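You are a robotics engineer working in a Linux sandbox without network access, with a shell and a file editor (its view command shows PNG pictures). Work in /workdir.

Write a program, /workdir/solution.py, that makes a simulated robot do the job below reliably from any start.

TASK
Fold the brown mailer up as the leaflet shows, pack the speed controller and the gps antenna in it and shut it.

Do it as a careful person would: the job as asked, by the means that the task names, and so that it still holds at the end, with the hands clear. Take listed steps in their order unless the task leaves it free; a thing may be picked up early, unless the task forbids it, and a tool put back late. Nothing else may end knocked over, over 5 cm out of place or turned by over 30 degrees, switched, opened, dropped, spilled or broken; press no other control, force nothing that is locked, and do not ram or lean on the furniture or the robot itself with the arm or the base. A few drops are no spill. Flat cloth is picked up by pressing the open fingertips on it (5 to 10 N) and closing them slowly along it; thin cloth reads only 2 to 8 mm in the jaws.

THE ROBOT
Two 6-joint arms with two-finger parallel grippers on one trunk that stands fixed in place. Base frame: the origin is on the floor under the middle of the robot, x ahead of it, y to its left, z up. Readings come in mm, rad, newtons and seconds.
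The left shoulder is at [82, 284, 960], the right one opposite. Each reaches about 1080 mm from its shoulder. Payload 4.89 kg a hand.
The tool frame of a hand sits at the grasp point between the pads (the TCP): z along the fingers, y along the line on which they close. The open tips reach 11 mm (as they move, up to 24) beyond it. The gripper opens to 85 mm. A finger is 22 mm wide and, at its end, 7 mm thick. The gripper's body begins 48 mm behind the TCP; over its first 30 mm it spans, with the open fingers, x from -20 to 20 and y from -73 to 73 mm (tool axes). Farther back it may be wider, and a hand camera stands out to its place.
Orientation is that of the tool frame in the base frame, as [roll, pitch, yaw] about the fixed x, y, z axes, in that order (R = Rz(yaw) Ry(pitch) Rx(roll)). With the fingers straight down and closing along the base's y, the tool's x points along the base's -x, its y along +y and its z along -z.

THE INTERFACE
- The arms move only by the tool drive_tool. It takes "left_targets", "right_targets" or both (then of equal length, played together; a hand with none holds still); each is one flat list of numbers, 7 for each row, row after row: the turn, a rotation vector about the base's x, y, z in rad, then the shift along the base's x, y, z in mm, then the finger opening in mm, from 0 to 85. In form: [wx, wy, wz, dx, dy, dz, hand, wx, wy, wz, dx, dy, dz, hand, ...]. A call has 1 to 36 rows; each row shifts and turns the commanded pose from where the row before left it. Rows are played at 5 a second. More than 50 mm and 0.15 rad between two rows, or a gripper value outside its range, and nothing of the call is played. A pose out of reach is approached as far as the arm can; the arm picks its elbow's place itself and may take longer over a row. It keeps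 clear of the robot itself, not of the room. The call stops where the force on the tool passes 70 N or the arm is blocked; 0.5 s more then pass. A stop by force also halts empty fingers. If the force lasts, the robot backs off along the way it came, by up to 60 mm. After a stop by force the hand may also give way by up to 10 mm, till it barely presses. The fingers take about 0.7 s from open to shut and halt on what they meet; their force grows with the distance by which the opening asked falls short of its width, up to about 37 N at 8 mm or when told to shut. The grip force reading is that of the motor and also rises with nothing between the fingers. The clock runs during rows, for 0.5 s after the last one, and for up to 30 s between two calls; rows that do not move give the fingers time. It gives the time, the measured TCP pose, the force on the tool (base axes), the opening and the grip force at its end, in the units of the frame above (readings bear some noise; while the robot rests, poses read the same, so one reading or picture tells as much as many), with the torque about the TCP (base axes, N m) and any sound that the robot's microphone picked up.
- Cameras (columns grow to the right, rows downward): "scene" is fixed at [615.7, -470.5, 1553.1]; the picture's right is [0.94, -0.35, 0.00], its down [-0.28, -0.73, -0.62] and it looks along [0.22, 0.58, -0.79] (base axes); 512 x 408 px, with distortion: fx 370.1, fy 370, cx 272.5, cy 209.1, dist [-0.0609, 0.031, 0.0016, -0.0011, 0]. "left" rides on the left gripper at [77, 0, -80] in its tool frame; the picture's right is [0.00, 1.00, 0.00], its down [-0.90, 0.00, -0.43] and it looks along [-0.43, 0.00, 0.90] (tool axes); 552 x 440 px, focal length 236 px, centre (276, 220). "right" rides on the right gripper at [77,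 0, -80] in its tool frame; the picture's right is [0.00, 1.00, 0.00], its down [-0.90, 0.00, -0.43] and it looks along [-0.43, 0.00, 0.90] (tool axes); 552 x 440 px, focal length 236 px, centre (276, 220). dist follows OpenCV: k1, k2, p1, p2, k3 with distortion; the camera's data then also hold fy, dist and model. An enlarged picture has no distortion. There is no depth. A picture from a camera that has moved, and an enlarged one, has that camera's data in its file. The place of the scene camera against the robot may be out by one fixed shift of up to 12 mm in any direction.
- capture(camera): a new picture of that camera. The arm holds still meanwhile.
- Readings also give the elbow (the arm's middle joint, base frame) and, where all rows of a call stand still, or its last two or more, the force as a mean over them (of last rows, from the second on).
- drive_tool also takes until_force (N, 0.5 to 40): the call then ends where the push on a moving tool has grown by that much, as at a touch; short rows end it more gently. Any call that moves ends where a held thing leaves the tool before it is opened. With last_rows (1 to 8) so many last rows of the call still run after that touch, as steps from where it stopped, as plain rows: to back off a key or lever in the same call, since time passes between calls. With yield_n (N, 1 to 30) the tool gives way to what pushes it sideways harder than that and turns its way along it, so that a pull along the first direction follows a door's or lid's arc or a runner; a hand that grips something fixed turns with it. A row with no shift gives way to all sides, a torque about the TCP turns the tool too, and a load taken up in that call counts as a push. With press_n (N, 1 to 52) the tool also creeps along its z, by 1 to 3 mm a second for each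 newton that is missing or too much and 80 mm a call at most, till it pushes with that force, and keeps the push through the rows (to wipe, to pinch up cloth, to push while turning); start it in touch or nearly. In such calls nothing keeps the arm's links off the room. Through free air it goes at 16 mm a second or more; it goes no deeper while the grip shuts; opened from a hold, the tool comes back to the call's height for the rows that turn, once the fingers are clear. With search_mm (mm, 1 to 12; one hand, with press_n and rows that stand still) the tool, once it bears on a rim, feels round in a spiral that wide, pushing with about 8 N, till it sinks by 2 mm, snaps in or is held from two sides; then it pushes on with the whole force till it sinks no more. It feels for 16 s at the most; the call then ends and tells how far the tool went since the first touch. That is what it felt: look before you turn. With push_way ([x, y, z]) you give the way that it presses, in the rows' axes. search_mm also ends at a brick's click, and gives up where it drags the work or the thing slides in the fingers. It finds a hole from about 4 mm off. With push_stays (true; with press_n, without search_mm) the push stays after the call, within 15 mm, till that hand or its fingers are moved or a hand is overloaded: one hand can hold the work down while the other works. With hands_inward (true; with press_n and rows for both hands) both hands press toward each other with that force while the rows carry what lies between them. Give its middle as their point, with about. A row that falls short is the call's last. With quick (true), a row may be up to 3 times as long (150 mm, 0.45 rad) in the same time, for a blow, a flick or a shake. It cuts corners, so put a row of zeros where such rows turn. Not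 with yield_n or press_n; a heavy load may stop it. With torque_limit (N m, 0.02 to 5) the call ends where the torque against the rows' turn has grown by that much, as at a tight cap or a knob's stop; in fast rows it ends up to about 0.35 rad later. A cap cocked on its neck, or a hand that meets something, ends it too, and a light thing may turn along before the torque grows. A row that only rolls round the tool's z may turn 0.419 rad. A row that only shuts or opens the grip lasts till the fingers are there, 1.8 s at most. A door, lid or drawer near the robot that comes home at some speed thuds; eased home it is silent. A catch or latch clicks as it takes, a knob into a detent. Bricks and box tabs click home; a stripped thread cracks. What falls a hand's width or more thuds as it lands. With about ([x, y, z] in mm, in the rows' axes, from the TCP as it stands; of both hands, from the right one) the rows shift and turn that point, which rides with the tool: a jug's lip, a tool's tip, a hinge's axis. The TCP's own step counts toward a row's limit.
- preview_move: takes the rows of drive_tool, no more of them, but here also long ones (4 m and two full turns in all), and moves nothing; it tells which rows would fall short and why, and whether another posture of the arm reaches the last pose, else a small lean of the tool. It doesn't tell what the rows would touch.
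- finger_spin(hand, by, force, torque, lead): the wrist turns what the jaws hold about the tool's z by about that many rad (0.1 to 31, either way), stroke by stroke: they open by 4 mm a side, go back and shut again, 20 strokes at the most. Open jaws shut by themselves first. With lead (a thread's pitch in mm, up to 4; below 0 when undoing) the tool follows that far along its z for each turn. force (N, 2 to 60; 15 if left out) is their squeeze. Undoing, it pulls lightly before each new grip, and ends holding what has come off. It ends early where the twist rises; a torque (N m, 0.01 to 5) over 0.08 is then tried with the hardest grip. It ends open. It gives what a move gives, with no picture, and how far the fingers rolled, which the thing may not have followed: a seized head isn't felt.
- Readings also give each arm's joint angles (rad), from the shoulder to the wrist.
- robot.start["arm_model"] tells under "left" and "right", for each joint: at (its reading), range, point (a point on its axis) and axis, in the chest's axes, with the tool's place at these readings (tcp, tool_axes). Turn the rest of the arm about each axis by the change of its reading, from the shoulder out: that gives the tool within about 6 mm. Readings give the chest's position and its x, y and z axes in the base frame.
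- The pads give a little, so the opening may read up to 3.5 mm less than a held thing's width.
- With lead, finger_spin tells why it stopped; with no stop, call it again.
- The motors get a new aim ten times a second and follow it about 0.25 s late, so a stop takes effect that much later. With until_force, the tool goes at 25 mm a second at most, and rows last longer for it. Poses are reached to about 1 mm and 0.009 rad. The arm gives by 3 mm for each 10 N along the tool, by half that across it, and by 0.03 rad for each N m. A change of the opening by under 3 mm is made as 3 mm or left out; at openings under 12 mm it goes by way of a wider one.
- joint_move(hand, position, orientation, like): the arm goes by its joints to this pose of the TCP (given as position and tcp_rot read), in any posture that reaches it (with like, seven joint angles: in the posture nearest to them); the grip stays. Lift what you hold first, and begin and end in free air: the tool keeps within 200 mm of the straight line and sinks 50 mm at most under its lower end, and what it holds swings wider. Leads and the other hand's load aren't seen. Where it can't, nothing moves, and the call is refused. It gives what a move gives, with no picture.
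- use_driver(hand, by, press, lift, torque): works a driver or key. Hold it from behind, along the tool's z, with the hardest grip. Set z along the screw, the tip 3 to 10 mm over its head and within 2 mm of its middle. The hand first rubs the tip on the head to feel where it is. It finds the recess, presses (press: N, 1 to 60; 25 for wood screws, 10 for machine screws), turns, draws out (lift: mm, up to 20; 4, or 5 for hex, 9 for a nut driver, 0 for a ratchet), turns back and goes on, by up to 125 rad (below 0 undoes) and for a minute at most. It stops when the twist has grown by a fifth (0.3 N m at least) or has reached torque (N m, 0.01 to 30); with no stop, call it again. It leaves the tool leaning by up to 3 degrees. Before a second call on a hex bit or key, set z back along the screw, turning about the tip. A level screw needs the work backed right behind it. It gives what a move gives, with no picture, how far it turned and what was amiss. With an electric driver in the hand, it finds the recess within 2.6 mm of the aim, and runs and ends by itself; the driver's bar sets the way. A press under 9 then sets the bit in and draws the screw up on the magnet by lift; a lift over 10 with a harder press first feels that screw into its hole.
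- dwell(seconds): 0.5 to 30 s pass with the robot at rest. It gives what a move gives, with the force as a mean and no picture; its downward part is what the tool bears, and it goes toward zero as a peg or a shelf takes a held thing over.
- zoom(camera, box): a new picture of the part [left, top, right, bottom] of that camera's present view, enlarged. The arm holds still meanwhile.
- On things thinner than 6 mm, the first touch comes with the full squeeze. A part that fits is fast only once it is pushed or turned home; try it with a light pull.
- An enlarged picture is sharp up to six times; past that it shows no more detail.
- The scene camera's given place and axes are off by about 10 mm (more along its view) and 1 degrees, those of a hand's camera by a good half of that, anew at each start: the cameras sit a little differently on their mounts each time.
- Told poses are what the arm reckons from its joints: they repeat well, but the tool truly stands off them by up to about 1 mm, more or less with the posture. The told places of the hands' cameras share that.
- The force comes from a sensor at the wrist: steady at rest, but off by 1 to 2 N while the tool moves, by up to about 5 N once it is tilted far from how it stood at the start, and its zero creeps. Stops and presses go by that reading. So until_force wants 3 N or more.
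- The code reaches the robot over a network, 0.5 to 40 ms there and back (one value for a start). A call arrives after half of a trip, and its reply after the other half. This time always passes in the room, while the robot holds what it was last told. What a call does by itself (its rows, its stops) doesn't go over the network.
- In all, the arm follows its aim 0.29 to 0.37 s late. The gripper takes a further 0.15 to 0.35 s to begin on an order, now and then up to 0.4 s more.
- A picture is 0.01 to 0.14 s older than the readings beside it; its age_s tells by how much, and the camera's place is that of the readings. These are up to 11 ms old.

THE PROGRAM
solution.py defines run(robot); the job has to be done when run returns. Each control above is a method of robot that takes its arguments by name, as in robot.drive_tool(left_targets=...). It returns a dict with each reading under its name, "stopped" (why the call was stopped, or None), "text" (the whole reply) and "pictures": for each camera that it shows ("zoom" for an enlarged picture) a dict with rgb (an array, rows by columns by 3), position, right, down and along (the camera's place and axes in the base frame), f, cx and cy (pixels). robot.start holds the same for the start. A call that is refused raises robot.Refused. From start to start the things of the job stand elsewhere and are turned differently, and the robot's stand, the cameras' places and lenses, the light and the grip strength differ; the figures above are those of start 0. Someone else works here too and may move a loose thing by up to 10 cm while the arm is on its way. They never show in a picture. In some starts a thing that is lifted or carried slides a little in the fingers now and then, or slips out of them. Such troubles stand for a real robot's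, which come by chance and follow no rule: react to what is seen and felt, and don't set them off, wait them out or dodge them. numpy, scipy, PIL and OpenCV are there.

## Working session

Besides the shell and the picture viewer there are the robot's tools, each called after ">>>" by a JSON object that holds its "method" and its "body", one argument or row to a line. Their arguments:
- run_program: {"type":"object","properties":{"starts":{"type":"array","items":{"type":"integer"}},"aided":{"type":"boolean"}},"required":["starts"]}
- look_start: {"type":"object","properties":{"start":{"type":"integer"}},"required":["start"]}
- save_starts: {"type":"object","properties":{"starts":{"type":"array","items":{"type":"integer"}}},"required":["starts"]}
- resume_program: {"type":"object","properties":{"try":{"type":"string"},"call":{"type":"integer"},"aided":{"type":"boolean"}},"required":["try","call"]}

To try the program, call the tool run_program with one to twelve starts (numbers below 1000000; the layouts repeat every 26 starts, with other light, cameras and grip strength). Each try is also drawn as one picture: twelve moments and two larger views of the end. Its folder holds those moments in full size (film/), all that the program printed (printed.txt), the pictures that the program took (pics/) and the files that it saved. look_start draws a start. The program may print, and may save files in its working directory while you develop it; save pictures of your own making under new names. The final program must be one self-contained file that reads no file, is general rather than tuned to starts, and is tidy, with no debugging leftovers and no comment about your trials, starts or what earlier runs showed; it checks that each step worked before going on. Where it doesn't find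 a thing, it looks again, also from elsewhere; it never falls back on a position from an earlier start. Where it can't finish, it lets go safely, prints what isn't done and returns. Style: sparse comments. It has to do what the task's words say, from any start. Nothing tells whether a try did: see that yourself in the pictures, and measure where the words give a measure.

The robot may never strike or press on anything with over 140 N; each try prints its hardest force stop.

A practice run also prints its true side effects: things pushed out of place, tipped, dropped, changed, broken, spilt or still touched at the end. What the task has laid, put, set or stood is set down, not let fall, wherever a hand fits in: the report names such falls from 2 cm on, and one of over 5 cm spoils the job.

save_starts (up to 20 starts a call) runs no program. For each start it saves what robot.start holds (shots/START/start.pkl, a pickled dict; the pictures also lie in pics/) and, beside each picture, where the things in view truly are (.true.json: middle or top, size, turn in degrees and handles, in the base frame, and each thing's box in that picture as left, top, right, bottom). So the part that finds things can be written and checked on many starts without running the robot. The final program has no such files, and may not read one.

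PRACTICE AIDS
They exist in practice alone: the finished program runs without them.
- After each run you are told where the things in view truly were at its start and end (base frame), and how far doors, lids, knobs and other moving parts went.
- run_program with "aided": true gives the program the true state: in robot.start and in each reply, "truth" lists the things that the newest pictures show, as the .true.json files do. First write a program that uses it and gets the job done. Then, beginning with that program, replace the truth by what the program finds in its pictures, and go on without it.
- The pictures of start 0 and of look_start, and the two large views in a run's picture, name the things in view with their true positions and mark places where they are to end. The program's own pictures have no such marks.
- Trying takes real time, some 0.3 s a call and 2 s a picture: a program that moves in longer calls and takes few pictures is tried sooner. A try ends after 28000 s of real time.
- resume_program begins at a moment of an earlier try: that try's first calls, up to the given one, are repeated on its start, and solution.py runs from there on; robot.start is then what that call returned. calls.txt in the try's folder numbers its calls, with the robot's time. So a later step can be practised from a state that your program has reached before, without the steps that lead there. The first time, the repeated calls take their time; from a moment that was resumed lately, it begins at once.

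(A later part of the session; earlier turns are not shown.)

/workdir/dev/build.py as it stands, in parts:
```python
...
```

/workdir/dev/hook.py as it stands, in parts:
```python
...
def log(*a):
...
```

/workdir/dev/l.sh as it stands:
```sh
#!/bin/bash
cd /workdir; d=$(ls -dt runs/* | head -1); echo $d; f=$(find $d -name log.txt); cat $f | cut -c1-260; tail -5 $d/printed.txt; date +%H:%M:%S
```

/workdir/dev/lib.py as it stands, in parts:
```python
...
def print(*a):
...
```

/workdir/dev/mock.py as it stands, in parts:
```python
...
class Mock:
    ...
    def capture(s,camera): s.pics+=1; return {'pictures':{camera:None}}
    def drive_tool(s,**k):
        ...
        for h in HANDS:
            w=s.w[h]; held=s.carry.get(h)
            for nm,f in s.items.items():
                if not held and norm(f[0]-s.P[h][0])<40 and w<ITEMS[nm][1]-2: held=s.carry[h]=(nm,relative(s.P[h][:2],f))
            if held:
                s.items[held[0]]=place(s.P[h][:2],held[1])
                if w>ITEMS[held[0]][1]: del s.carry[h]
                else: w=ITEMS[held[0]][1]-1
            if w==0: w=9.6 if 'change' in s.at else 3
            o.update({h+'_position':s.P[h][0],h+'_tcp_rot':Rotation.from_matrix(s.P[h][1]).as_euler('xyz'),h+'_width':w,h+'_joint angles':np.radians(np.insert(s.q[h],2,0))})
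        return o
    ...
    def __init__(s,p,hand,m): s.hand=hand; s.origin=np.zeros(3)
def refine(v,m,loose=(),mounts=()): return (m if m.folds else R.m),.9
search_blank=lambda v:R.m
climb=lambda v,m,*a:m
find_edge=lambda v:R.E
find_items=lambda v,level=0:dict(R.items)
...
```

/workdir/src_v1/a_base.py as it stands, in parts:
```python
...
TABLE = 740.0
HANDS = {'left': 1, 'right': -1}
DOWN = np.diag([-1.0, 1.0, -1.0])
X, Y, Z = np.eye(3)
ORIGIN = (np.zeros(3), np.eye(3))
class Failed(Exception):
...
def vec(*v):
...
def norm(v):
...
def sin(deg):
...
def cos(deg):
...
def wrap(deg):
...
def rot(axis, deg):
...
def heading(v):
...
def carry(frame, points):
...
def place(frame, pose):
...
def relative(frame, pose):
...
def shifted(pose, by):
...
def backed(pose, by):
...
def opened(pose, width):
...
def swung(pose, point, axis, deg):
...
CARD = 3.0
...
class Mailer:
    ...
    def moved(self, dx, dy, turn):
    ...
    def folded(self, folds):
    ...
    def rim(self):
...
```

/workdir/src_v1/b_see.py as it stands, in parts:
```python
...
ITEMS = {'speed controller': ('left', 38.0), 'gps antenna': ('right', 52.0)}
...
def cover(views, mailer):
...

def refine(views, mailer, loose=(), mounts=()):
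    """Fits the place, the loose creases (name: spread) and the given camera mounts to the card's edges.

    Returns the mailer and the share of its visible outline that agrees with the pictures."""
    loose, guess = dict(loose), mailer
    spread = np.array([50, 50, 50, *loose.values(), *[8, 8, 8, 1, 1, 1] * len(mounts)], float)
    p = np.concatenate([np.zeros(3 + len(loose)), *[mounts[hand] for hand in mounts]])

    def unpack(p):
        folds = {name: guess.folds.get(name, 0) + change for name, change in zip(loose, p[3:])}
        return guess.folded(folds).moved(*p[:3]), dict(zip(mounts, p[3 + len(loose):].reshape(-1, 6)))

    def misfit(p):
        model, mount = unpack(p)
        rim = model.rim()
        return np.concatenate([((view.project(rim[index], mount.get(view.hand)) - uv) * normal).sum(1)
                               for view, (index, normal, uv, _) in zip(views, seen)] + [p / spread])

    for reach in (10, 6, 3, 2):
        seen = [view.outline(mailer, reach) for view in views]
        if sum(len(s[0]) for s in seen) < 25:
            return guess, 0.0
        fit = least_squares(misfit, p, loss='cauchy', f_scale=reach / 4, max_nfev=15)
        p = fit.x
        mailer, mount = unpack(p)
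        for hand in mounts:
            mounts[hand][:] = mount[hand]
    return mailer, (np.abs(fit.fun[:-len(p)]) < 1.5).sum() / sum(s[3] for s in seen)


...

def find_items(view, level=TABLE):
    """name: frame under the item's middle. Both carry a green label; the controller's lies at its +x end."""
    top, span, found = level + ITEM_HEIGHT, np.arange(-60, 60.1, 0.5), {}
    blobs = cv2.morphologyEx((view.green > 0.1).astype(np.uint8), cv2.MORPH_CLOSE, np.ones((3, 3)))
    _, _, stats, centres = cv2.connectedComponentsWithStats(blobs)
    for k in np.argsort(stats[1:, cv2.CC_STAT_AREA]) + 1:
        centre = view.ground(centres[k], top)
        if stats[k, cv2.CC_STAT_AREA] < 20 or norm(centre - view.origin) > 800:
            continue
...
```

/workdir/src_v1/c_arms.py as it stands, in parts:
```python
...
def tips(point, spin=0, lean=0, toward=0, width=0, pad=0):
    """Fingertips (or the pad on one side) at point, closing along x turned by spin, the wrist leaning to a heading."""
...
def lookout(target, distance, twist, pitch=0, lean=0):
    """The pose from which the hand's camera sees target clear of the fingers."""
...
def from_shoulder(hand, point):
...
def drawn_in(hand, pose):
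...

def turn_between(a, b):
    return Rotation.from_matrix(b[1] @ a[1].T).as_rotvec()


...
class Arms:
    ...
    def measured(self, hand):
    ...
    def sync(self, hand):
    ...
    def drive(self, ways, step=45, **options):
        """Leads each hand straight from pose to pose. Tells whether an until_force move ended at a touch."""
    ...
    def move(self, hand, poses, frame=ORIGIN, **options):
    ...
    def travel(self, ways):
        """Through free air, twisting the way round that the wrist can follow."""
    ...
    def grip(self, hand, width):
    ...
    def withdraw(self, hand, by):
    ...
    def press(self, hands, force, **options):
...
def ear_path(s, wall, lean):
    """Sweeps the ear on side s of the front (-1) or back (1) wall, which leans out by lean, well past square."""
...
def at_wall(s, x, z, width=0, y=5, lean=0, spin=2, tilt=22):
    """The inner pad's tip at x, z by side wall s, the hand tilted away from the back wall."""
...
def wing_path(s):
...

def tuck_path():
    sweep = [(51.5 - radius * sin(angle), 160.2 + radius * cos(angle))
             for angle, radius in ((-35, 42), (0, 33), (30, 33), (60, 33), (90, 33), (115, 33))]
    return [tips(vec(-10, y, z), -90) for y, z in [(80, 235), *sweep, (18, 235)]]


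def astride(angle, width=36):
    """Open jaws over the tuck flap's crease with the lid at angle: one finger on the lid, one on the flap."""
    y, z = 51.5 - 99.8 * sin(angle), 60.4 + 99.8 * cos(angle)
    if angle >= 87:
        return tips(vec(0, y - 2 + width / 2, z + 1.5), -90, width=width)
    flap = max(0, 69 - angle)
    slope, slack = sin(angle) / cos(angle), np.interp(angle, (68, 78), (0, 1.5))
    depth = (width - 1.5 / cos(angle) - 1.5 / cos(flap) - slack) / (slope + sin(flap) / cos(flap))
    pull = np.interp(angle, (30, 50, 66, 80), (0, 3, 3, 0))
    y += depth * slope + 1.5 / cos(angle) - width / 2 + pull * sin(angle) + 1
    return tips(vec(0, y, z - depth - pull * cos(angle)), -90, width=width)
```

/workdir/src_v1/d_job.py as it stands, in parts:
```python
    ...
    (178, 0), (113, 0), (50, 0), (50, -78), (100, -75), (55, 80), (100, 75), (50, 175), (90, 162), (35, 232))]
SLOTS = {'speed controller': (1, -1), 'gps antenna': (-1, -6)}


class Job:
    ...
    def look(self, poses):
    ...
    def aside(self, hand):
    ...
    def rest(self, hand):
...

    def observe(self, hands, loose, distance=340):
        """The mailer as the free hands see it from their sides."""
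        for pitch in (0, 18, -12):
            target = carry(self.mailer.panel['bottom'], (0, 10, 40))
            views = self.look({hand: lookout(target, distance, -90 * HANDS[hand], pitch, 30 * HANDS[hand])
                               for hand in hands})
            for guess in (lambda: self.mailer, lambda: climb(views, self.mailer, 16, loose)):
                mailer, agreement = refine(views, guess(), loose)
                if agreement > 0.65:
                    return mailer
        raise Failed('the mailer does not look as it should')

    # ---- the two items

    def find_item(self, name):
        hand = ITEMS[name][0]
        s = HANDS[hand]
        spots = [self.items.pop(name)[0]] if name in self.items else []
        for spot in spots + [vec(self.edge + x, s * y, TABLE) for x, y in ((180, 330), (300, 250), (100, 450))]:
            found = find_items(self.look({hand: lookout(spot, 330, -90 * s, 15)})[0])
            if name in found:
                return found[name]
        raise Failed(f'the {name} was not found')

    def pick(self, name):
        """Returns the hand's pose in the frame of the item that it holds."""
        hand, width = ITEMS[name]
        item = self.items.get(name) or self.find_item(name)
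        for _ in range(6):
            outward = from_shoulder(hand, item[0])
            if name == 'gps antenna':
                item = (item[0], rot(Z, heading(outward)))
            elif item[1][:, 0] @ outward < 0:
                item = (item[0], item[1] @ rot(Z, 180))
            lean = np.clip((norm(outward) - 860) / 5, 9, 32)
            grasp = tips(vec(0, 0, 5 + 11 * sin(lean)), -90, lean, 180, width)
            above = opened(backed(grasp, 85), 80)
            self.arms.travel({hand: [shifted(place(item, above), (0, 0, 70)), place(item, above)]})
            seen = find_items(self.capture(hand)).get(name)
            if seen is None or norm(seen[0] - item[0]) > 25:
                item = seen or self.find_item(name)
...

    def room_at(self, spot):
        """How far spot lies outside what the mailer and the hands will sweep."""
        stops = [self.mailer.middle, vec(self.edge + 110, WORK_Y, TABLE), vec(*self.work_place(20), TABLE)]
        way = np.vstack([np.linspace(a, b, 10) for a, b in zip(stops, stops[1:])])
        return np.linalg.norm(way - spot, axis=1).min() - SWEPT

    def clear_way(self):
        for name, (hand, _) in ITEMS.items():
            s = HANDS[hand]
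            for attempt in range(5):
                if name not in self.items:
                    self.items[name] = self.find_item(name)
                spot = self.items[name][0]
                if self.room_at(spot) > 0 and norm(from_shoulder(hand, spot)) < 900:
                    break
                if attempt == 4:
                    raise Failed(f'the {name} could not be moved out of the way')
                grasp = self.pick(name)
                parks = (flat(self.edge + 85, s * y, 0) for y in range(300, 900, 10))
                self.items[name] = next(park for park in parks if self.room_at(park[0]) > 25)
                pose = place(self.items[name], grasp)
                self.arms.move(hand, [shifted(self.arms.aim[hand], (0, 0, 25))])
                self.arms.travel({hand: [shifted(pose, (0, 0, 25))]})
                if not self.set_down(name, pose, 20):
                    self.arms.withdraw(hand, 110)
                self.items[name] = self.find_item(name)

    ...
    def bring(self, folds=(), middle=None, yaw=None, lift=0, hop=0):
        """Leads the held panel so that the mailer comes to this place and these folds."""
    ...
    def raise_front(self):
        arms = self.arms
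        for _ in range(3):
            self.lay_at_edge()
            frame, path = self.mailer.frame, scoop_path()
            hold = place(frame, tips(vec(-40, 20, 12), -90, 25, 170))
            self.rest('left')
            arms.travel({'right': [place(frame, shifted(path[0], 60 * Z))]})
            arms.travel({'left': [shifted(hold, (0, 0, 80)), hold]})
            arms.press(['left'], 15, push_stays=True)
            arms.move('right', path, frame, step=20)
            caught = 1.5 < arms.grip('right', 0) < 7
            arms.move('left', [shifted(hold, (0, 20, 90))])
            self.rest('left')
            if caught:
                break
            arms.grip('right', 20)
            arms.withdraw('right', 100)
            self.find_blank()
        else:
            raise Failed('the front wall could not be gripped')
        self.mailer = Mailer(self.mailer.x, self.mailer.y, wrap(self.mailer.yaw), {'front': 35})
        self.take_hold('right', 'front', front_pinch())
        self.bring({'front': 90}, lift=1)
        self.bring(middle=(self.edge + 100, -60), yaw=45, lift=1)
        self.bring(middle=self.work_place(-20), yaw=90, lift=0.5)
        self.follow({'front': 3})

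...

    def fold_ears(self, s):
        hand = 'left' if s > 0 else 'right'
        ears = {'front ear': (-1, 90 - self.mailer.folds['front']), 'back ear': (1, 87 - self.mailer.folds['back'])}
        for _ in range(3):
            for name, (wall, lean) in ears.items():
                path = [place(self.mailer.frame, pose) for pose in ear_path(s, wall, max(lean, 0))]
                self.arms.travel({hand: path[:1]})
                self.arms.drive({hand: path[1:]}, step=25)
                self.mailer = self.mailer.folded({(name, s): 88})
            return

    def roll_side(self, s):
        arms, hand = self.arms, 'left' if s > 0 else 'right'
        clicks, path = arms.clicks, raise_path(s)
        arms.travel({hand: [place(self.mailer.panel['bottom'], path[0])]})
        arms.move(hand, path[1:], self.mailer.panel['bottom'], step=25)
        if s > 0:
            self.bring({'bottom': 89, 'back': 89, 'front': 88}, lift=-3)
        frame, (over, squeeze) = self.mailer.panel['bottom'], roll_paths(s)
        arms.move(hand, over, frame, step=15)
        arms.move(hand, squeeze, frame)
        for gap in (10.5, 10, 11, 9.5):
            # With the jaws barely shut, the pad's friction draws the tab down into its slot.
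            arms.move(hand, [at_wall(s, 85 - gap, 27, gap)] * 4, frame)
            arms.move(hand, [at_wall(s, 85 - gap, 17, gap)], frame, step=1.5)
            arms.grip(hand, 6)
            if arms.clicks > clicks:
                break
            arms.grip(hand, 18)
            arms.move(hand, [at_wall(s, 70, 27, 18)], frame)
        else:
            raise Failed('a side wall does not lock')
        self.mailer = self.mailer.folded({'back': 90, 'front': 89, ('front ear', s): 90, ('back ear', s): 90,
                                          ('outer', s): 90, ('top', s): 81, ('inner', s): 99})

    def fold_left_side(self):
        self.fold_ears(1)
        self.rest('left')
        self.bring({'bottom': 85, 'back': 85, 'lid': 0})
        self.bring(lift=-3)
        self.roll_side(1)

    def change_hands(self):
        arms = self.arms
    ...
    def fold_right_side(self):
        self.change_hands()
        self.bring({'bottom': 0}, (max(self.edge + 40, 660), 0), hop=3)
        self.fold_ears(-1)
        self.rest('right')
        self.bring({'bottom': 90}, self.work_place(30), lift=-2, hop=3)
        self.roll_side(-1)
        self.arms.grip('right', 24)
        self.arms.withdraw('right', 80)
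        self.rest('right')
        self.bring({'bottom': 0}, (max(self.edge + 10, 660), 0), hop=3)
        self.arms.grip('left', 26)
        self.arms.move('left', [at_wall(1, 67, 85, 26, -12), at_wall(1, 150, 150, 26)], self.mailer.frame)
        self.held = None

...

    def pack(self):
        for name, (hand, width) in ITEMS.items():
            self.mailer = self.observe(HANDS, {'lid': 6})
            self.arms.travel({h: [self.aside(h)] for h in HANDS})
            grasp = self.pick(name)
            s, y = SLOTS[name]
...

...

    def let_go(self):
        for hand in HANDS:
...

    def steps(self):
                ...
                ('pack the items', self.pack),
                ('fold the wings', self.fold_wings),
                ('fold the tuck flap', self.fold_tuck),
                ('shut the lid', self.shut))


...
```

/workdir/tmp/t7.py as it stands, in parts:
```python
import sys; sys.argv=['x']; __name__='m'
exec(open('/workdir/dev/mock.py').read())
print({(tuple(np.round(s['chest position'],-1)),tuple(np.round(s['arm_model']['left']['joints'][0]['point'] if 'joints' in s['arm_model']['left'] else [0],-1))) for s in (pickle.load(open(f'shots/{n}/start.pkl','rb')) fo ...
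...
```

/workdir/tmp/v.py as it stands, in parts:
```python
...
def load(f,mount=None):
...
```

>>> {"method": "resume_program", "body": {
  "try": "038_start0",
  "call": 108,
  "aided": true
}}

```text
start 0: the program ran to its end; ended at 237 s after 9 calls; force stops 0; side effects: rp mailer front is still touched; rp mailer right side is still touched; rp mailer right inner is still touched; picture: runs/039_start0/film.png
truly, at the start (base frame, mm): brown mailer middle [807.0, 227.0, 741.0], turned -158.0 degrees; speed controller middle [946.0, 401.0, 748.0], turned 38.0 degrees; brown mailer inside top [809.0, 223.0, 743.0], turned -158.0 degrees; gps antenna middle [826.0, -288.0, 748.0], turned -12.0 degrees; brown mailer right front ear middle [682.0, 261.0, 741.0], turned to -0.0 degrees (shut 90.0, open 0.0); brown mailer front wall middle [776.0, 301.0, 741.0], turned to 0.0 degrees (shut 90.0, open 0.0); brown mailer right outer wall middle [703.0, 184.0, 741.0], turned to -0.0 degrees (shut 90.0, open 0.0); brown mailer right wall top middle [672.0, 171.0, 741.0], turned to -0.0 degrees (shut 90.0, open 0.0); brown mailer right inner wall middle [643.0, 159.0, 741.0], turned to -0.0 degrees (shut 90.0, open 0.0); brown mailer left front ear middle [871.0, 339.0, 741.0], turned to -0.0 degrees (shut 90.0, open 0.0); brown mailer right back ear middle [743.0, 114.0, 741.0], turned to 0.0 degrees (shut 90.0, open 0.0); brown mailer left outer wall middle [912.0, 270.0, 741.0], turned to -0.0 degrees (shut 90.0, open 0.0); brown mailer back wall middle [838.0, 152.0, 741.0], turned to -0.0 degrees (shut 90.0, open 0.0); brown mailer left wall top middle [942.0, 282.0, 741.0], turned to -0.0 degrees (shut 90.0, open 0.0); brown mailer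 left inner wall middle [972.0, 295.0, 741.0], turned to -0.0 degrees (shut 90.0, open 0.0); brown mailer left back ear middle [932.0, 192.0, 741.0], turned to 0.0 degrees (shut 90.0, open 0.0)
truly, at the end (base frame, mm): brown mailer middle [758.0, -20.0, 793.0], turned 90.0 degrees; speed controller middle [769.0, 490.0, 748.0], turned 0.0 degrees; brown mailer inside top [757.0, -20.0, 789.0], turned 90.0 degrees; gps antenna middle [765.0, -420.0, 748.0], turned -30.0 degrees; brown mailer right inner wall middle [725.0, 57.0, 793.0], turned to 112.8 degrees (shut 90.0, open 0.0); brown mailer right outer wall middle [729.0, 63.0, 793.0], turned to 90.4 degrees (shut 90.0, open 0.0); brown mailer right back ear middle [730.0, 60.0, 764.0], turned to 89.8 degrees (shut 90.0, open 0.0); brown mailer right wall top middle [698.0, 60.0, 793.0], turned to 67.2 degrees (shut 90.0, open 0.0); brown mailer right front ear middle [729.0, 60.0, 823.0], turned to 89.8 degrees (shut 90.0, open 0.0); brown mailer left front ear middle [730.0, -122.0, 845.0], turned to 0.1 degrees (shut 90.0, open 0.0); brown mailer front wall middle [729.0, -20.0, 845.0], turned to 88.0 degrees (shut 90.0, open 0.0); brown mailer right lid wing middle [649.0, 74.0, 742.0], turned to 0.5 degrees (shut 90.0, open 0.0); brown mailer back wall middle [729.0, -20.0, 741.0], turned to 90.1 degrees (shut 90.0, open 0.0); brown mailer left outer wall middle [758.0, -133.0, 793.0], turned to 0.6 degrees (shut 90.0, open 0.0); brown mailer lid middle [649.0, -20.0, 742.0], turned to -0.0 degrees (shut 90.0, open 0.0); brown mailer left wall top middle [758.0, -166.0, 793.0], turned to -0.1 degrees (shut 90.0, open 0.0)
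truly, parts that move: brown mailer right front ear turns from 90 (shut) to 0 (open) degrees: -0 at the start, -0 to 90 on the way, 89.8 at the end; brown mailer front wall turns from 90 (shut) to 0 (open) degrees: 0 at the start, -1.6 to 118.5 on the way, 88 at the end; brown mailer right outer wall turns from 90 (shut) to 0 (open) degrees: -0 at the start, -1.5 to 90.4 on the way, 90.4 at the end; brown mailer right wall top turns from 90 (shut) to 0 (open) degrees: -0 at the start, -0 to 74.2 on the way, 67.2 at the end; brown mailer right inner wall turns from 90 (shut) to 0 (open) degrees: -0 at the start, -0 to 112.8 on the way, 112.8 at the end; brown mailer left front ear turns from 90 (shut) to 0 (open) degrees: -0 at the start, -0 to 0.1 on the way, 0.1 at the end; brown mailer right back ear turns from 90 (shut) to 0 (open) degrees: 0 at the start, 0 to 90 on the way, 89.8 at the end; brown mailer left outer wall turns from 90 (shut) to 0 (open) degrees: -0 at the start, -0.6 to 0.6 on the way, 0.6 at the end
The mailer is packed and shut.
```

```bash
cd /workdir && dev/l.sh
```

```text
runs/039_start0
== step 99 exp after call 0 edge 680.5392561514844
[1] 226s experiment:1106  lF=[1 3 2] w=12.7 M(753 -19 793 y91 t87) rfe=90 FW=91 row=90 rwt=68 riw=107 rbe=90 BW=87 spe[769, 490, 748] gps[765, -420, 748]
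      {'row': 90.4, 'rwt': 68.0, 'riw': 107.3, 'FW': 91.1, 'BW': 87.0} [78.  25.7 30. ]
[2] 227s experiment:1108  lF=[-5  2  1] w=12.7 M(754 -20 793 y90 t87)
      {'row': 90.4, 'rwt': 68.9, 'riw': 107.1, 'FW': 91.1, 'BW': 87.0} [77.8 27.1 26.8]
[3] 228s experiment:1108  lF=[-6  2 -1] w=12.7 M(756 -21 793 y90 t88)
      {'row': 90.4, 'rwt': 69.4, 'riw': 106.9, 'FW': 90.3, 'BW': 87.8} [77.5 27.8 22.8]
[4] 230s experiment:1108  lF=[-5  2 -3] w=12.4 M(757 -21 793 y90 t89) FW=89 BW=89
      {'row': 90.4, 'rwt': 69.4, 'riw': 107.3, 'FW': 89.3, 'BW': 88.8} [77.7 28.2 20. ]
[5] 231s experiment:1108  lF=[-5  1 -2] w=12.4 M(758 -21 793 y90 t90)
      {'row': 90.4, 'rwt': 69.4, 'riw': 107.5, 'FW': 88.3, 'BW': 89.9} [77.6 28.4 16.8]
[6] 232s experiment:1108  lF=[-5  1 -2] w=12.4 
      {'row': 90.1, 'rwt': 69.4, 'riw': 107.9, 'FW': 88.1, 'BW': 90.1} [78.  28.8 14.9]
[7] 234s experiment:1111  lF=[-4  2 -2] w=11.2  riw=111
      {'row': 90.0, 'rwt': 68.1, 'riw': 110.8, 'FW': 88.0, 'BW': 90.1} [78.6 28.3 14.2]
[8] 236s experiment:1111  lF=[-6 -1 -2] w=9.6 M(758 -20 793 y90 t90) riw=113
      {'row': 90.4, 'rwt': 67.3, 'riw': 112.7, 'FW': 88.0, 'BW': 90.1} [79.2 28.2 14. ]
[9] 237s experiment:1111  lF=[-4 -2 -3] w=9.6 
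      {'row': 90.4, 'rwt': 67.2, 'riw': 112.8, 'FW': 88.0, 'BW': 90.1} [79.6 28.2 14.3]
END 9 237.4
The mailer is packed and shut.
17:46:07
```

```bash
cd /workdir && cat > dev/x2.py <<'EOF'
def experiment(job):
    arms=job.arms; s=1; hand='left'
    job.mailer=job.mailer.folded({'bottom': 89, 'back': 89, 'front': 88}); frame=job.mailer.panel['bottom']
    def st(k=''):
        o,t,i=[SPY.T[k]['now'] for k in ('right outer wall','right wall top','right inner wall')]
        a=np.radians(np.cumsum([o,t,i])); L=np.array([59,6.7,59.5])
        log('     ',k,o,t,i,'tab x %.2f z %.2f'%(83.3+L@np.cos(a),1.5+L@np.sin(a)),SPY.T['front wall']['now'],SPY.T['back wall']['now'])
    def W(gap,z): return at_wall(s,85-gap,z,gap)
    for gap in (11.5,11,10.6,10.2):
        arms.move(hand,[W(16,36)]*2,frame)
        arms.move(hand,[W(16,33),W(16,31),W(16,29.5),W(gap,28),W(gap,27),W(gap,26),W(gap,25),W(gap,24),W(gap,23)],frame); st(gap)
        arms.move(hand,[W(gap,13)],frame,step=1.5); st('slid')
        if arms.clicks: break
        arms.grip(hand,16); st('open')
EOF
python3 dev/build.py exp 038_start0 3 dev/x2.py
```

```text
runs/038_start0/state3.pkl call 96
```

>>> {"method": "resume_program", "body": {
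  "try": "038_start0",
  "call": 108,
  "aided": true
}}

```text
start 0: the program ran to its end; ended at 252 s after 16 calls; force stops 0; side effects: rp mailer front is still touched; rp mailer right inner is still touched; picture: runs/040_start0/film.png
truly, at the start (base frame, mm): brown mailer middle [807.0, 227.0, 741.0], turned -158.0 degrees; speed controller middle [946.0, 401.0, 748.0], turned 38.0 degrees; brown mailer inside top [809.0, 223.0, 743.0], turned -158.0 degrees; gps antenna middle [826.0, -288.0, 748.0], turned -12.0 degrees; brown mailer right front ear middle [682.0, 261.0, 741.0], turned to -0.0 degrees (shut 90.0, open 0.0); brown mailer front wall middle [776.0, 301.0, 741.0], turned to 0.0 degrees (shut 90.0, open 0.0); brown mailer right outer wall middle [703.0, 184.0, 741.0], turned to -0.0 degrees (shut 90.0, open 0.0); brown mailer right wall top middle [672.0, 171.0, 741.0], turned to -0.0 degrees (shut 90.0, open 0.0); brown mailer right inner wall middle [643.0, 159.0, 741.0], turned to -0.0 degrees (shut 90.0, open 0.0); brown mailer left front ear middle [871.0, 339.0, 741.0], turned to -0.0 degrees (shut 90.0, open 0.0); brown mailer right back ear middle [743.0, 114.0, 741.0], turned to 0.0 degrees (shut 90.0, open 0.0); brown mailer left outer wall middle [912.0, 270.0, 741.0], turned to -0.0 degrees (shut 90.0, open 0.0); brown mailer back wall middle [838.0, 152.0, 741.0], turned to -0.0 degrees (shut 90.0, open 0.0); brown mailer left wall top middle [942.0, 282.0, 741.0], turned to -0.0 degrees (shut 90.0, open 0.0); brown mailer left inner wall middle [972.0, 295.0, 741.0], turned to -0.0 degrees (shut 90.0, open 0.0); brown mailer left back ear middle [932.0, 192.0, 741.0], turned to 0.0 degrees (shut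 90.0, open 0.0)
truly, at the end (base frame, mm): brown mailer middle [758.0, -20.0, 793.0], turned 90.0 degrees; speed controller middle [769.0, 490.0, 748.0], turned 0.0 degrees; brown mailer inside top [757.0, -20.0, 789.0], turned 90.0 degrees; gps antenna middle [765.0, -420.0, 748.0], turned -30.0 degrees; brown mailer right inner wall middle [724.0, 55.0, 793.0], turned to 108.2 degrees (shut 90.0, open 0.0); brown mailer right outer wall middle [728.0, 64.0, 793.0], turned to 89.7 degrees (shut 90.0, open 0.0); brown mailer right wall top middle [697.0, 60.0, 793.0], turned to 66.2 degrees (shut 90.0, open 0.0); brown mailer right front ear middle [728.0, 60.0, 823.0], turned to 89.4 degrees (shut 90.0, open 0.0); brown mailer left front ear middle [730.0, -122.0, 846.0], turned to 0.1 degrees (shut 90.0, open 0.0); brown mailer front wall middle [728.0, -20.0, 846.0], turned to 87.4 degrees (shut 90.0, open 0.0); brown mailer right lid wing middle [649.0, 73.0, 742.0], turned to 0.5 degrees (shut 90.0, open 0.0); brown mailer left outer wall middle [760.0, -133.0, 793.0], turned to -1.4 degrees (shut 90.0, open 0.0); brown mailer back wall middle [729.0, -20.0, 742.0], turned to 90.4 degrees (shut 90.0, open 0.0); brown mailer left wall top middle [761.0, -165.0, 793.0], turned to -0.1 degrees (shut 90.0, open 0.0); brown mailer left back ear middle [731.0, -122.0, 742.0], turned to 0.3 degrees (shut 90.0, open 0.0); brown mailer lid middle [650.0, -20.0, 742.0], turned to 0.2 degrees (shut 90.0, open 0.0)
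truly, parts that move: brown mailer right front ear turns from 90 (shut) to 0 (open) degrees: -0 at the start, -0 to 89.6 on the way, 89.4 at the end; brown mailer front wall turns from 90 (shut) to 0 (open) degrees: 0 at the start, 0 to 91.5 on the way, 87.4 at the end; brown mailer right outer wall turns from 90 (shut) to 0 (open) degrees: -0 at the start, -0 to 90.1 on the way, 89.7 at the end; brown mailer right wall top turns from 90 (shut) to 0 (open) degrees: -0 at the start, -0 to 69.6 on the way, 66.2 at the end; brown mailer right inner wall turns from 90 (shut) to 0 (open) degrees: -0 at the start, -0 to 112.6 on the way, 108.2 at the end; brown mailer left front ear turns from 90 (shut) to 0 (open) degrees: -0 at the start, -0 to 0.1 on the way, 0.1 at the end; brown mailer right back ear turns from 90 (shut) to 0 (open) degrees: 0 at the start, 0 to 0 on the way, 0 at the end; brown mailer left outer wall turns from 90 (shut) to 0 (open) degrees: -0 at the start, -1.4 to 0.6 on the way, -1.4 at the end
The mailer is packed and shut.
```

```bash
cd /workdir && dev/l.sh | cut -c1-110 | sed 's/experiment:[0-9]*//'
```

```text
runs/040_start0
== step 99 exp after call 0 edge 680.5392561514844
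[1] 227s   lF=[ 0  3 -2] w=17.1 M(751 -19 793 y92 t86) rfe=89 FW=92 row=89 rwt=64 riw=102 BW=86
[2] 229s   lF=[-4  0 -2] w=11.2 M(755 -20 793 y90 t87) rwt=66 riw=112 !! stopped in row 9 (left
      11.5 90.0 66.5 111.5 tab x 75.08 z 3.71 90.8 87.1
[3] 232s   lF=[-6  1 -3] w=11.2 M(760 -21 794 y90 t92) FW=87 rwt=69 BW=91
      slid 90.1 68.6 110.1 tab x 75.71 z 3.45 86.6 91.1
[4] 233s   lF=[-4 -1 -2] w=16.4 M(759 -19 794 y90 t91) rwt=66 riw=107
      open 89.6 66.5 106.8 tab x 70.23 z 4.17 86.6 91.1
[5] 234s   lF=[-1  0 -1] w=16.7 M(753 -19 793 y91 t87) FW=91 rwt=59 BW=87
[6] 236s   lF=[-5  0 -3] w=10.8 M(758 -20 793 y90 t90) FW=88 rwt=67 riw=112 BW=90
      11 90.0 66.7 111.9 tab x 75.69 z 3.67 88.1 89.7
[7] 238s   lF=[-5  1 -1] w=10.8 M(759 -20 794 y90 t91)
      slid 90.0 67.9 111.1 tab x 76.05 z 3.53 86.8 90.9
[8] 239s   lF=[-5 -1 -2] w=16.1 M(759 -19 794 y90 t91) riw=108
      open 89.6 66.1 107.6 tab x 70.66 z 4.16 86.9 90.9
[9] 240s   lF=[-2  0 -1] w=16.4 M(754 -19 793 y91 t87) FW=91 rwt=58 BW=87
[10] 243s   lF=[-5  0 -3] w=10.8 M(758 -20 793 y90 t90) FW=88 rwt=67 riw=112 BW=90
      10.6 90.0 66.9 112.0 tab x 75.99 z 3.64 87.5 90.3
[11] 245s   lF=[-5  0  0] w=10.8 M(759 -20 794 y90 t91)
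      slid 90.0 67.6 111.5 tab x 76.17 z 3.56 86.9 90.8
[12] 246s   lF=[-4 -1 -2] w=15.5 M(759 -19 794 y90 t91) riw=108
      open 89.6 66.0 107.8 tab x 70.77 z 4.16 86.9 90.9
[13] 247s   lF=[-1  0 -1] w=16.4 M(753 -19 793 y91 t86) FW=91 rwt=58 BW=86
[14] 249s   lF=[-5 -1 -3] w=10.5 M(757 -20 793 y90 t89) FW=89 rwt=66 riw=113 BW=89
      10.2 90.0 66.4 112.6 tab x 76.12 z 3.69 89.0 88.9
[15] 251s   lF=[-5 -1 -1] w=10.5 M(759 -20 793 y90 t91) FW=87
      slid 90.0 67.3 112.1 tab x 76.50 z 3.59 87.4 90.3
[16] 252s   lF=[-4 -1 -2] w=16.4 M(758 -20 793 y90 t91) riw=108
      open 89.7 66.2 108.2 tab x 71.38 z 4.05 87.4 90.4
END 16 252.4
The mailer is packed and shut.
17:49:23
```

```bash
cd /workdir && python3 - <<'EOF'
import json,glob
for n in (0,5,13,24):
    T=json.load(open(glob.glob(f'shots/{n}/pics/*scene.true.json')[0])); T=T if isinstance(T,list) else T.get('things',T)
    print(n,[(t['name'],t.get('size')) for t in T if 'mailer' not in t['name'] or 'inside' in t['name']])
EOF
```

```text
0 [('speed controller', [79.0, 38.0, 16.0]), ('brown mailer inside', [122.0, 76.0]), ('gps antenna', [52.0, 52.0, 16.0])]
5 [('speed controller', [79.0, 38.0, 16.0]), ('brown mailer inside', [122.0, 76.0]), ('gps antenna', [52.0, 52.0, 16.0])]
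13 [('speed controller', [79.0, 38.0, 16.0]), ('brown mailer inside', [122.0, 76.0]), ('gps antenna', [52.0, 52.0, 16.0])]
24 [('speed controller', [79.0, 38.0, 16.0]), ('brown mailer inside', [122.0, 76.0]), ('gps antenna', [52.0, 52.0, 16.0])]
```

```bash
cd /workdir && python3 - <<'EOF'
import re
def sub(f,a,b,n=1):
    s=open(f).read(); assert s.count(a)>=1,(f,a); s=s.replace(a,b,n); open(f,'w').write(s)
def between(f,a,b,new):
    s=open(f).read(); i=s.index(a); j=s.index(b,i); open(f,'w').write(s[:i]+new+s[j:])
A,B,C,D=[f'src/{n}.py' for n in ('a_base','b_see','c_arms','d_job')]
sub(A,"HANDS = {'left': 1, 'right': -1}\n","HANDS = {'left': 1, 'right': -1}\nHAND_ON = {1: 'left', -1: 'right'}\n")
sub(B,'''def refine(views''','''def scan(views, mailer, loose):
    """Tries each loose crease at all angles, and takes another where that covers clearly more card."""
    for name in loose:
        best = max((mailer.folded({name: angle}) for angle in range(-30, 120, 15)), key=lambda m: cover(views, m))
        if cover(views, best) > cover(views, mailer) + 10:
            mailer = best
    return mailer


def refine(views''')
sub(C,'''def turn_between(''','''def room_for(pose, mailer):
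    """The level distance from the fingers, their links and the camera to any card that stands higher."""
    half = pose[2] / 2
    parts = [(x, side * (half + out), z) for x in (-11, 11) for side in (-1, 1)
             for out, z in ((7, 18), (14, 5), (32, -30))] + [(100, 0, -90), (-60, 0, -90)]
    offsets = mailer.rim() - carry(pose, parts)[:, None]
    return np.linalg.norm(offsets[..., :2], axis=2).min(where=offsets[..., 2] > 5, initial=np.inf)


def turn_between(''')
between(C,'def tuck_path','def astride','''def over_lid(s, z, width=50):
    return tips(vec(0, 51.5, z), 90 * s, width=width)


def beside_lid(out, y, width):
    return tips(vec(50 + out, y, 105 + out), 90, 45, 0, width)


def tuck_path():
    sweep = [(51.5 - radius * sin(angle), 160.2 + radius * cos(angle))
             for angle, radius in ((-35, 42), (0, 33), (30, 33), (60, 33), (90, 33), (115, 33))]
    return [over_lid(-1, 222, 14)] + [tips(vec(-10, y, z), -90) for y, z in [(76, 222), *sweep, (18, 235)]]


''')
between(D,'    def observe(','    def room_at','''    def observe(self, hands, loose, distance=340):
        """The mailer as the free hands see it from their sides."""
        for pitch in (0, 18, -12, 9):
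            target = carry(self.mailer.panel['bottom'], (0, 10, 40))
            views = self.look({hand: lookout(target, distance, -90 * HANDS[hand], pitch, 30 * HANDS[hand])
                               for hand in hands})
            mailer, agreement = refine(views, self.mailer, loose)
            other = scan(views, mailer if agreement > 0.65 else climb(views, self.mailer, 32), loose)
            if other is not mailer:
                mailer, agreement = max(refine(views, other, loose), (mailer, agreement), key=lambda fit: fit[1])
            if agreement > 0.7:
                return mailer
        raise Failed('the mailer does not look as it should')

    # ---- the two items

    def find_item(self, name):
        hand = ITEMS[name][0]
        s = HANDS[hand]
        spots = [self.items.pop(name)[0]] if name in self.items else []
        spots += [vec(self.edge + x, s * y, TABLE) for x, y in ((180, 330), (130, 130), (300, 250), (100, 450))]
        for spot in spots:
            distance = 400 if norm(spot - self.mailer.middle) < 220 else 330
            found = find_items(self.look({hand: lookout(spot, distance, -90 * s, 15)})[0])
            if name in found:
                return found[name]
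        raise Failed(f'the {name} was not found')

    def choose_grasp(self, name, item):
        """The item's frame turned as suits the hand best, and the open grasp in that frame."""
        hand, width = ITEMS[name]
        outward = from_shoulder(hand, item[0])
        lean = np.clip((norm(outward) - 860) / 5, 9, 32)
        grasp = tips(vec(0, 0, 5 + 11 * sin(lean)), -90, lean, 180, width)
        options = [((item[0], item[1] @ rot(Z, turn)), opened(grasp, width + spare))
                   for turn in range(0, 360, 15 if name == 'gps antenna' else 180) for spare in (28, 8)]
        return max(options, key=lambda o: min(room_for(place(*o), self.mailer), 15) + o[1][2] / 10
                   + o[0][1][:, 0] @ outward / norm(outward))

    def holds(self, name):
        hand, width = ITEMS[name]
        return abs(self.arms.width(hand) - width + 1) < 5

    def pick(self, name):
        """Lifts the item a little. Returns the hand's pose in the item's frame."""
        arms, (hand, width) = self.arms, ITEMS[name]
        item = self.items.get(name) or self.find_item(name)
        for _ in range(7):
            self.items[name] = item
            item, grasp = self.choose_grasp(name, item)
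            above = place(item, backed(grasp, 85))
            arms.travel({hand: [drawn_in(hand, shifted(above, 140 * Z)), above]})
            seen = find_items(self.capture(hand), item[0][2]).get(name)
            if seen is None or norm(seen[0] - item[0]) > 25:
                arms.withdraw(hand, 100)
                item = seen or self.find_item(name)
                continue
            turn = 0 if name == 'gps antenna' else wrap(2 * heading(item[1].T @ seen[1][:, 0])) / 2
            item = (seen[0], item[1] @ rot(Z, turn))
            arms.move(hand, [backed(grasp, 75)], item)
            if not arms.move(hand, [grasp], item, until_force=8):
                arms.grip(hand, width - 12)
                if self.holds(name):
                    arms.move(hand, [shifted(arms.aim[hand], 20 * Z)])
                if self.holds(name):
                    return opened(grasp, width - 12)
            arms.grip(hand, grasp[2])
            arms.withdraw(hand, 120)
        raise Failed(f'the {name} could not be picked up')

    def set_down(self, name, pose, spare):
        """Lowers the held item till it touches and lets go, unless it has met something too high up."""
        arms, (hand, width) = self.arms, ITEMS[name]
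        arms.move(hand, [shifted(pose, -2 * Z)], until_force=4)
        if self.holds(name) and arms.aim[hand][0][2] > pose[0][2] + 10:
            return False
        arms.grip(hand, width + spare)
        clear = backed(arms.aim[hand], 25)
        arms.move(hand, [clear, shifted(clear, 65 * Z)])
        return True

''')
sub(D,'''                self.arms.move(hand, [shifted(self.arms.aim[hand], (0, 0, 25))])
                self.arms.travel({hand: [shifted(pose, (0, 0, 25))]})
                if not self.set_down(name, pose, 20):
                    self.arms.withdraw(hand, 110)
''','''                self.arms.travel({hand: [shifted(pose, 20 * Z)]})
                if not self.set_down(name, pose, 20):
                    raise Failed(f'there is no room to put the {name} aside')
''')
sub(D,'''            arms.press(['left'], 15, push_stays=True)
            arms.move('right', path, frame, step=20)
            caught = 1.5 < arms.grip('right', 0) < 7
''','''            arms.press(['left'], 15, push_stays=True)
            seen, agreement = refine([self.capture('right')], self.mailer)
            caught = agreement > 0.3 and norm(seen.middle - self.mailer.middle) < 8
            if caught:
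                arms.move('right', path, frame, step=20)
                caught = 1.5 < arms.grip('right', 0) < 7
''')
between(D,'    def fold_ears(','    def roll_side','''    def fold_ears(self, s):
        hand, folds = HAND_ON[s], self.mailer.folds
        ears = {('front ear', s): (-1, 90 - folds['front']), ('back ear', s): (1, 87 - folds['back'])}
        sticking_out = list(ears)
        for _ in range(3):
            for ear in sticking_out:
                wall, lean = ears[ear]
                path = [place(self.mailer.frame, pose) for pose in ear_path(s, wall, max(lean, 0))]
                self.arms.travel({hand: path[:1]})
                self.arms.drive({hand: path[1:]}, step=25)
                self.mailer = self.mailer.folded({ear: 85})
            folds = self.observe([hand], dict.fromkeys(ears, 5)).folds
            sticking_out = [ear for ear in ears if folds[ear] < 60]
            if not sticking_out:
                return self.rest(hand)
        raise Failed('the ears do not stay in')

''')
sub(D,"arms, hand = self.arms, 'left' if s > 0 else 'right'","arms, hand = self.arms, HAND_ON[s]")
sub(D,"self.bring({'bottom': 89, 'back': 89, 'front': 88}, lift=-3)","self.bring({'bottom': 88.5, 'back': 88.5, 'front': 88}, lift=-3)")
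sub(D,'''        self.rest('left')
        self.bring({'bottom': 85, 'back': 85, 'lid': 0})
''','''        self.bring({'bottom': 85, 'back': 85, 'lid': 0})
        # The back crease slips outward as the back wall meets the table.
        self.mailer = self.mailer.moved(*5 * self.mailer.frame[1][:2, 1], 0).folded(
            {'bottom': 82.3, 'back': 82.3, 'front': 87.7})
''')
sub(D,'''        self.fold_ears(-1)
        self.rest('right')
''','''        self.fold_ears(-1)
''')
between(D,'    def pack(self)','    def let_go','''    def lies_in_slot(self, name, item):
        (x, y, _), axes = relative(self.mailer.frame, item)
        if name == 'gps antenna':
            return abs(x) < 41 and abs(y) < 18
        return abs(x) + 40 * abs(axes[0, 0]) < 44 and abs(y) + 19 * abs(axes[0, 0]) < 8

    def pack_item(self, name):
        arms, (hand, width), (s, y) = self.arms, ITEMS[name], SLOTS[name]
        slot = swung((vec(s * 36, y, CARD), rot(Z, 90)), vec(s * (36 - width / 2), y, CARD), -s * Y, 13)

        def carried(out, height):
            return place(self.mailer.frame, place((vec(s * out, -25, height), rot(Z, 90)), grasp))

        for _ in range(6):
            arms.travel({h: [self.aside(h)] for h in HANDS})
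            grasp = self.pick(name)
            if norm(arms.aim[hand][0] - self.mailer.middle) < 170:
                arms.move(hand, [shifted(arms.aim[hand], 60 * Z)])
                arms.travel({hand: [carried(160, 80)]})
            arms.travel({hand: [carried(236, 20)]})
            while self.holds(name):
                self.mailer = self.observe([HAND_ON[-s]], {'lid': 6})
                self.rest(HAND_ON[-s])
                grasp = self.regrasped(name, grasp)
                pose = place(self.mailer.frame, place(slot, grasp))
                if self.holds(name):
                    arms.travel({hand: [carried(155, 20), carried(150, 72), shifted(pose, 68 * Z)]})
                if self.holds(name) and not self.set_down(name, pose, 7):
                    arms.move(hand, [shifted(pose, 75 * Z), carried(150, 75), carried(236, 20)])
            arms.move(hand, [opened(shifted(arms.aim[hand], 20 * Z), 85)])
            item = find_items(self.capture(hand), TABLE + CARD).get(name)
            arms.travel({hand: [shifted(arms.aim[hand], self.mailer.frame[1] @ (s * 150, -30, 80))]})
            self.items[name] = item or self.find_item(name)
            if self.lies_in_slot(name, self.items[name]):
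                return
        raise Failed(f'the {name} could not be laid in the mailer')

    def regrasped(self, name, grasp):
        """The grasp as the camera shows it, in case the item has slid in the fingers."""
        hand = ITEMS[name][0]
        item = place(self.arms.measured(hand), relative(grasp, ORIGIN))
        seen = find_items(self.capture(hand), item[0][2]).get(name)
        if seen is None or norm(seen[0] - item[0]) > 20:
            return grasp
        return shifted(grasp, -relative(item, seen)[0] * X)

    def pack(self):
        self.mailer = self.observe(HANDS, {'lid': 6})
        for name in ITEMS:
            self.pack_item(name)

    def fold_wing(self, s):
        """One hand pinches the lid from above and stays there; the other sweeps the wing on side s."""
        arms, frame, path = self.arms, self.mailer.frame, wing_path(s)
        sweeper, holder = HAND_ON[s], HAND_ON[-s]
        arms.travel({holder: [place(frame, over_lid(-s, 245))],
                     sweeper: [place(frame, shifted(path[0], (60 * s, 0, 60)))]})
        if arms.move(holder, [over_lid(-s, 143)], frame, until_force=6) or not 1.5 < arms.grip(holder, 0) < 7:
            return False
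        arms.move(sweeper, path, frame, step=25)
        self.mailer = self.mailer.folded({('wing', s): 85})
        return True

    def fold_tuck(self):
        """The left hand takes the lid over, across its wing, and the right one sweeps the tuck flap."""
        arms, frame = self.arms, self.mailer.frame
        arms.travel({'left': [place(frame, beside_lid(90, 40, 45))]})
        arms.move('left', [beside_lid(0, 40, 45), beside_lid(0, 49, 8), beside_lid(0, 50, 0)], frame)
        if 4 < arms.grip('left', 0) < 9:
            arms.move('right', [over_lid(-1, 143, 14)] * 3 + tuck_path(), frame, step=25)
            self.mailer = self.mailer.folded({'tuck': 53, ('wing', 1): 100})
        arms.move('left', [beside_lid(0, 40, 45), beside_lid(90, 40, 45)], frame)

    def fold_flaps(self):
        for _ in range(7):
            self.mailer = self.observe(HANDS, LID_CREASES)
            folds = self.mailer.folds
            s = -1 if folds['wing', -1] < 70 else 1
            if s > 0 and folds['wing', 1] > 70 and folds['tuck'] > 35:
                return
            if self.fold_wing(s) and s > 0:
                self.fold_tuck()
            self.arms.grip(HAND_ON[-s], 50)
            self.arms.move(HAND_ON[-s], [over_lid(-s, 245)], self.mailer.frame)
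        raise Failed('the flaps of the lid do not stay folded')

    def shut(self):
        arms = self.arms
        hold = [tips(vec(x, -5, z), 90, 35, 0) for x, z in ((140, 180), (86, 100), (86, 70))]
        for nearer in (0, 1.5, 3, 0.75):
            frame, begin = self.mailer.frame, np.clip(self.mailer.folds['lid'], 0, 45)
            arms.travel({'left': [place(frame, hold[0])]})
            arms.move('left', hold[1:], frame)
            arms.press(['left'], 6, push_stays=True)
            arms.travel({'right': [place(frame, shifted(astride(begin), (0, 3, 85)))]})
            arms.move('right', [shifted(astride(begin), (0, 2, 20))]
                      + [astride(angle, nearer) for angle in np.linspace(begin, 52, 8)], frame)
            if not arms.move('right', [astride(angle, nearer) for angle in range(54, 78, 2)], frame, until_force=11):
                arms.move('right', [astride(angle) for angle in (80, 85, 88, 90)] + [shifted(astride(90), -4 * Z)] * 3,
                          frame)
                self.mailer = self.mailer.folded({'lid': 89, 'tuck': 90, ('wing', 1): 90, ('wing', -1): 90})
            else:
                self.mailer = self.mailer.folded({'lid': 33})
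            arms.move('right', [shifted(arms.aim['right'], 140 * Z)])
            arms.move('left', hold[1::-1], frame)
            self.mailer = self.observe(HANDS, LID_CREASES)
            if self.mailer.folds['lid'] > 84:
                return
            if self.mailer.folds['tuck'] < 30:
                break
        raise Failed('the lid does not stay shut')

''')
sub(D,"SLOTS = {'speed controller': (1, -1), 'gps antenna': (-1, -6)}\n","SLOTS = {'speed controller': (1, 1), 'gps antenna': (-1, -4)}\nLID_CREASES = {'lid': 6, 'tuck': 15, ('wing', 1): 10, ('wing', -1): 10}\n")
sub(D,'''                ('fold the wings', self.fold_wings),
                ('fold the tuck flap', self.fold_tuck),
''','''                ('fold the flaps of the lid', self.fold_flaps),
''')
sub(C,"def astride(angle, width=36):","def astride(angle, nearer=0, width=36):")
sub(C,"pull = np.interp(angle, (30, 50, 66, 80), (0, 3, 3, 0))","pull = (3 + nearer) * np.interp(angle, (30, 50, 66, 80), (0, 1, 1, 0))")
sub(B,"def find_items(view, level=TABLE):","def find_items(view, level=TABLE):")
sub('dev/mock.py',"climb=lambda v,m,*a:m","climb=scan=lambda v,m,*a:m")
sub('dev/mock.py',"def refine(v,m,loose=(),mounts=()): return (m if m.folds else R.m),.9","def refine(v,m,loose=(),mounts=()): return (m.folded({k:m.folds.get(k,0) for k in loose}) if m.folds else R.m),.9")
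sub('dev/mock.py',"w=9.6 if 'change' in s.at else 3","w=9.6 if 'change' in s.at else 6 if 'tuck' in s.at else 3")
EOF
python3 dev/mock.py q; python3 dev/mock.py f 0 24
```

```text
time 323 calls 150 pics 35
pack_item:1012 left joint5 n= 26 min -1 @ 0
pack_item:1019 left joint5 n= 26 min 2 @ 0
pack_item:1012 right joint5 n= 26 min -1 @ 11
pack_item:1019 right joint5 n= 26 min 2 @ 11
time 344 calls 155 pics 37
set_down:753 left hand-table n= 1 min 2 @ 0
set_down:753 right hand-table n= 2 min 1 @ 0
find_blank:670 hand-hand n= 1 min 14 @ 0
raise_front:873 left travel-mailer n= 2 min 6 @ 0
change_hands:975 right travel-mailer n= 2 min 4 @ 0
pick:741 left hand-table n= 1 min 2 @ 0
pack_item:1012 left joint5 n= 2 min -1 @ 0
pack_item:1019 left joint5 n= 2 min 2 @ 0
pack_item:1019 left travel-mailer n= 2 min 7 @ 0
pick:741 right hand-table n= 2 min 1 @ 0
pack_item:1012 right joint5 n= 2 min -1 @ 0
pack_item:1019 right joint5 n= 2 min 2 @ 0
pack_item:1019 right travel-mailer n= 2 min 12 @ 0
fold_ears:926 left leaflet n= 1 min -30 @ 24
fold_ears:927 left leaflet n= 1 min -36 @ 24
```

```bash
cd /workdir && cat > dev/ed.py <<'EOF'
A,B,C,D=[f'/workdir/src/{n}.py' for n in ('a_base','b_see','c_arms','d_job')]
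def sub(f,a,b,n=1):
    s=open(f).read(); assert s.count(a)>=1,(f,a); s=s.replace(a,b,n); open(f,'w').write(s)
def between(f,a,b,new):
    s=open(f).read(); i=s.index(a); j=s.index(b,i); open(f,'w').write(s[:i]+new+s[j:])
EOF
python3 - <<'EOF'
exec(open('/workdir/dev/ed.py').read())
between(D,'    def pack_item(','    def pack(self)','''    def beside_box(self, name, grasp, out, height):
        s = SLOTS[name][0]
        return place(self.mailer.frame, place((vec(s * out, -25, height), rot(Z, 90 + s * out / 12)), grasp))

    def true_grasp(self, name, grasp):
        """The grasp as the camera shows it, in case the item has slid in the fingers."""
        hand = ITEMS[name][0]
        item = place(self.arms.measured(hand), relative(grasp, ORIGIN))
        seen = find_items(self.capture(hand), item[0][2]).get(name)
        if seen is None or norm(seen[0] - item[0]) > 20:
            return grasp
        return shifted(grasp, -relative(item, seen)[0] * X)

    def lay_in(self, name, grasp):
        arms, (hand, width), (s, y) = self.arms, ITEMS[name], SLOTS[name]
        # Tilted, the item leaves room between the outer finger and the side wall.
        slot = swung((vec(s * 36, y, CARD), rot(Z, 90)), vec(s * (36 - width / 2), y, CARD), -s * Y, 13)
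        for _ in range(3):
            if norm(arms.aim[hand][0] - self.mailer.middle) < 170:
                arms.move(hand, [shifted(arms.aim[hand], (TABLE + 100 - arms.aim[hand][0][2]) * Z)])
                arms.travel({hand: [self.beside_box(name, grasp, 160, 75)]})
            arms.travel({hand: [self.beside_box(name, grasp, 236, 20)]})
            if not self.holds(name):
                return
            self.mailer = self.observe([HAND_ON[-s]], {'lid': 6})
            self.rest(HAND_ON[-s])
            grasp = self.true_grasp(name, grasp)
            pose = place(self.mailer.frame, place(slot, grasp))
            arms.travel({hand: [self.beside_box(name, grasp, 160, 20), self.beside_box(name, grasp, 150, 72),
                                shifted(pose, 68 * Z)]})
            if not self.holds(name) or self.set_down(name, pose, 7):
                return
        raise Failed(f'the {name} does not go into the mailer')

    def pack_item(self, name):
        arms, hand = self.arms, ITEMS[name][0]
        for _ in range(6):
            arms.travel({h: [self.aside(h)] for h in HANDS})
            self.lay_in(name, self.pick(name))
            arms.move(hand, [opened(shifted(arms.aim[hand], 20 * Z), 85)])
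            item = find_items(self.capture(hand), TABLE + CARD).get(name)
            arms.travel({hand: [self.beside_box(name, tips(110 * Z, -90, width=85), 230, 70)]})
            self.items[name] = item or self.find_item(name)
            if self.lies_in_slot(name, self.items[name]):
                return
        raise Failed(f'the {name} could not be laid in the mailer')

''')
between(D,'    def let_go(','    def steps(','''    def let_go(self):
        arms = self.arms
        for name, (hand, _) in ITEMS.items():
            arms.sync(hand)
            try:
                if self.holds(name):
                    arms.move(hand, [shifted(arms.aim[hand], -100 * Z)], until_force=4)
                arms.grip(hand, min(85, arms.width(hand) + 14))
                arms.withdraw(hand, 110)
            except (Failed, arms.robot.Refused) as trouble:
                print(f'The {hand} hand may not be clear: {trouble}.')

''')
EOF
python3 dev/mock.py q; python3 dev/mock.py f 0 24 | grep -v "hand-table"; python3 dev/build.py dev
```

```text
time 322 calls 150 pics 35
time 342 calls 155 pics 37
find_blank:670 hand-hand n= 1 min 14 @ 0
raise_front:873 left travel-mailer n= 2 min 6 @ 0
change_hands:975 right travel-mailer n= 2 min 4 @ 0
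lay_in:1027 left travel-mailer n= 2 min 7 @ 24
lay_in:1027 right travel-mailer n= 2 min 12 @ 0
fold_ears:926 left leaflet n= 1 min -30 @ 24
fold_ears:927 left leaflet n= 1 min -36 @ 24
```

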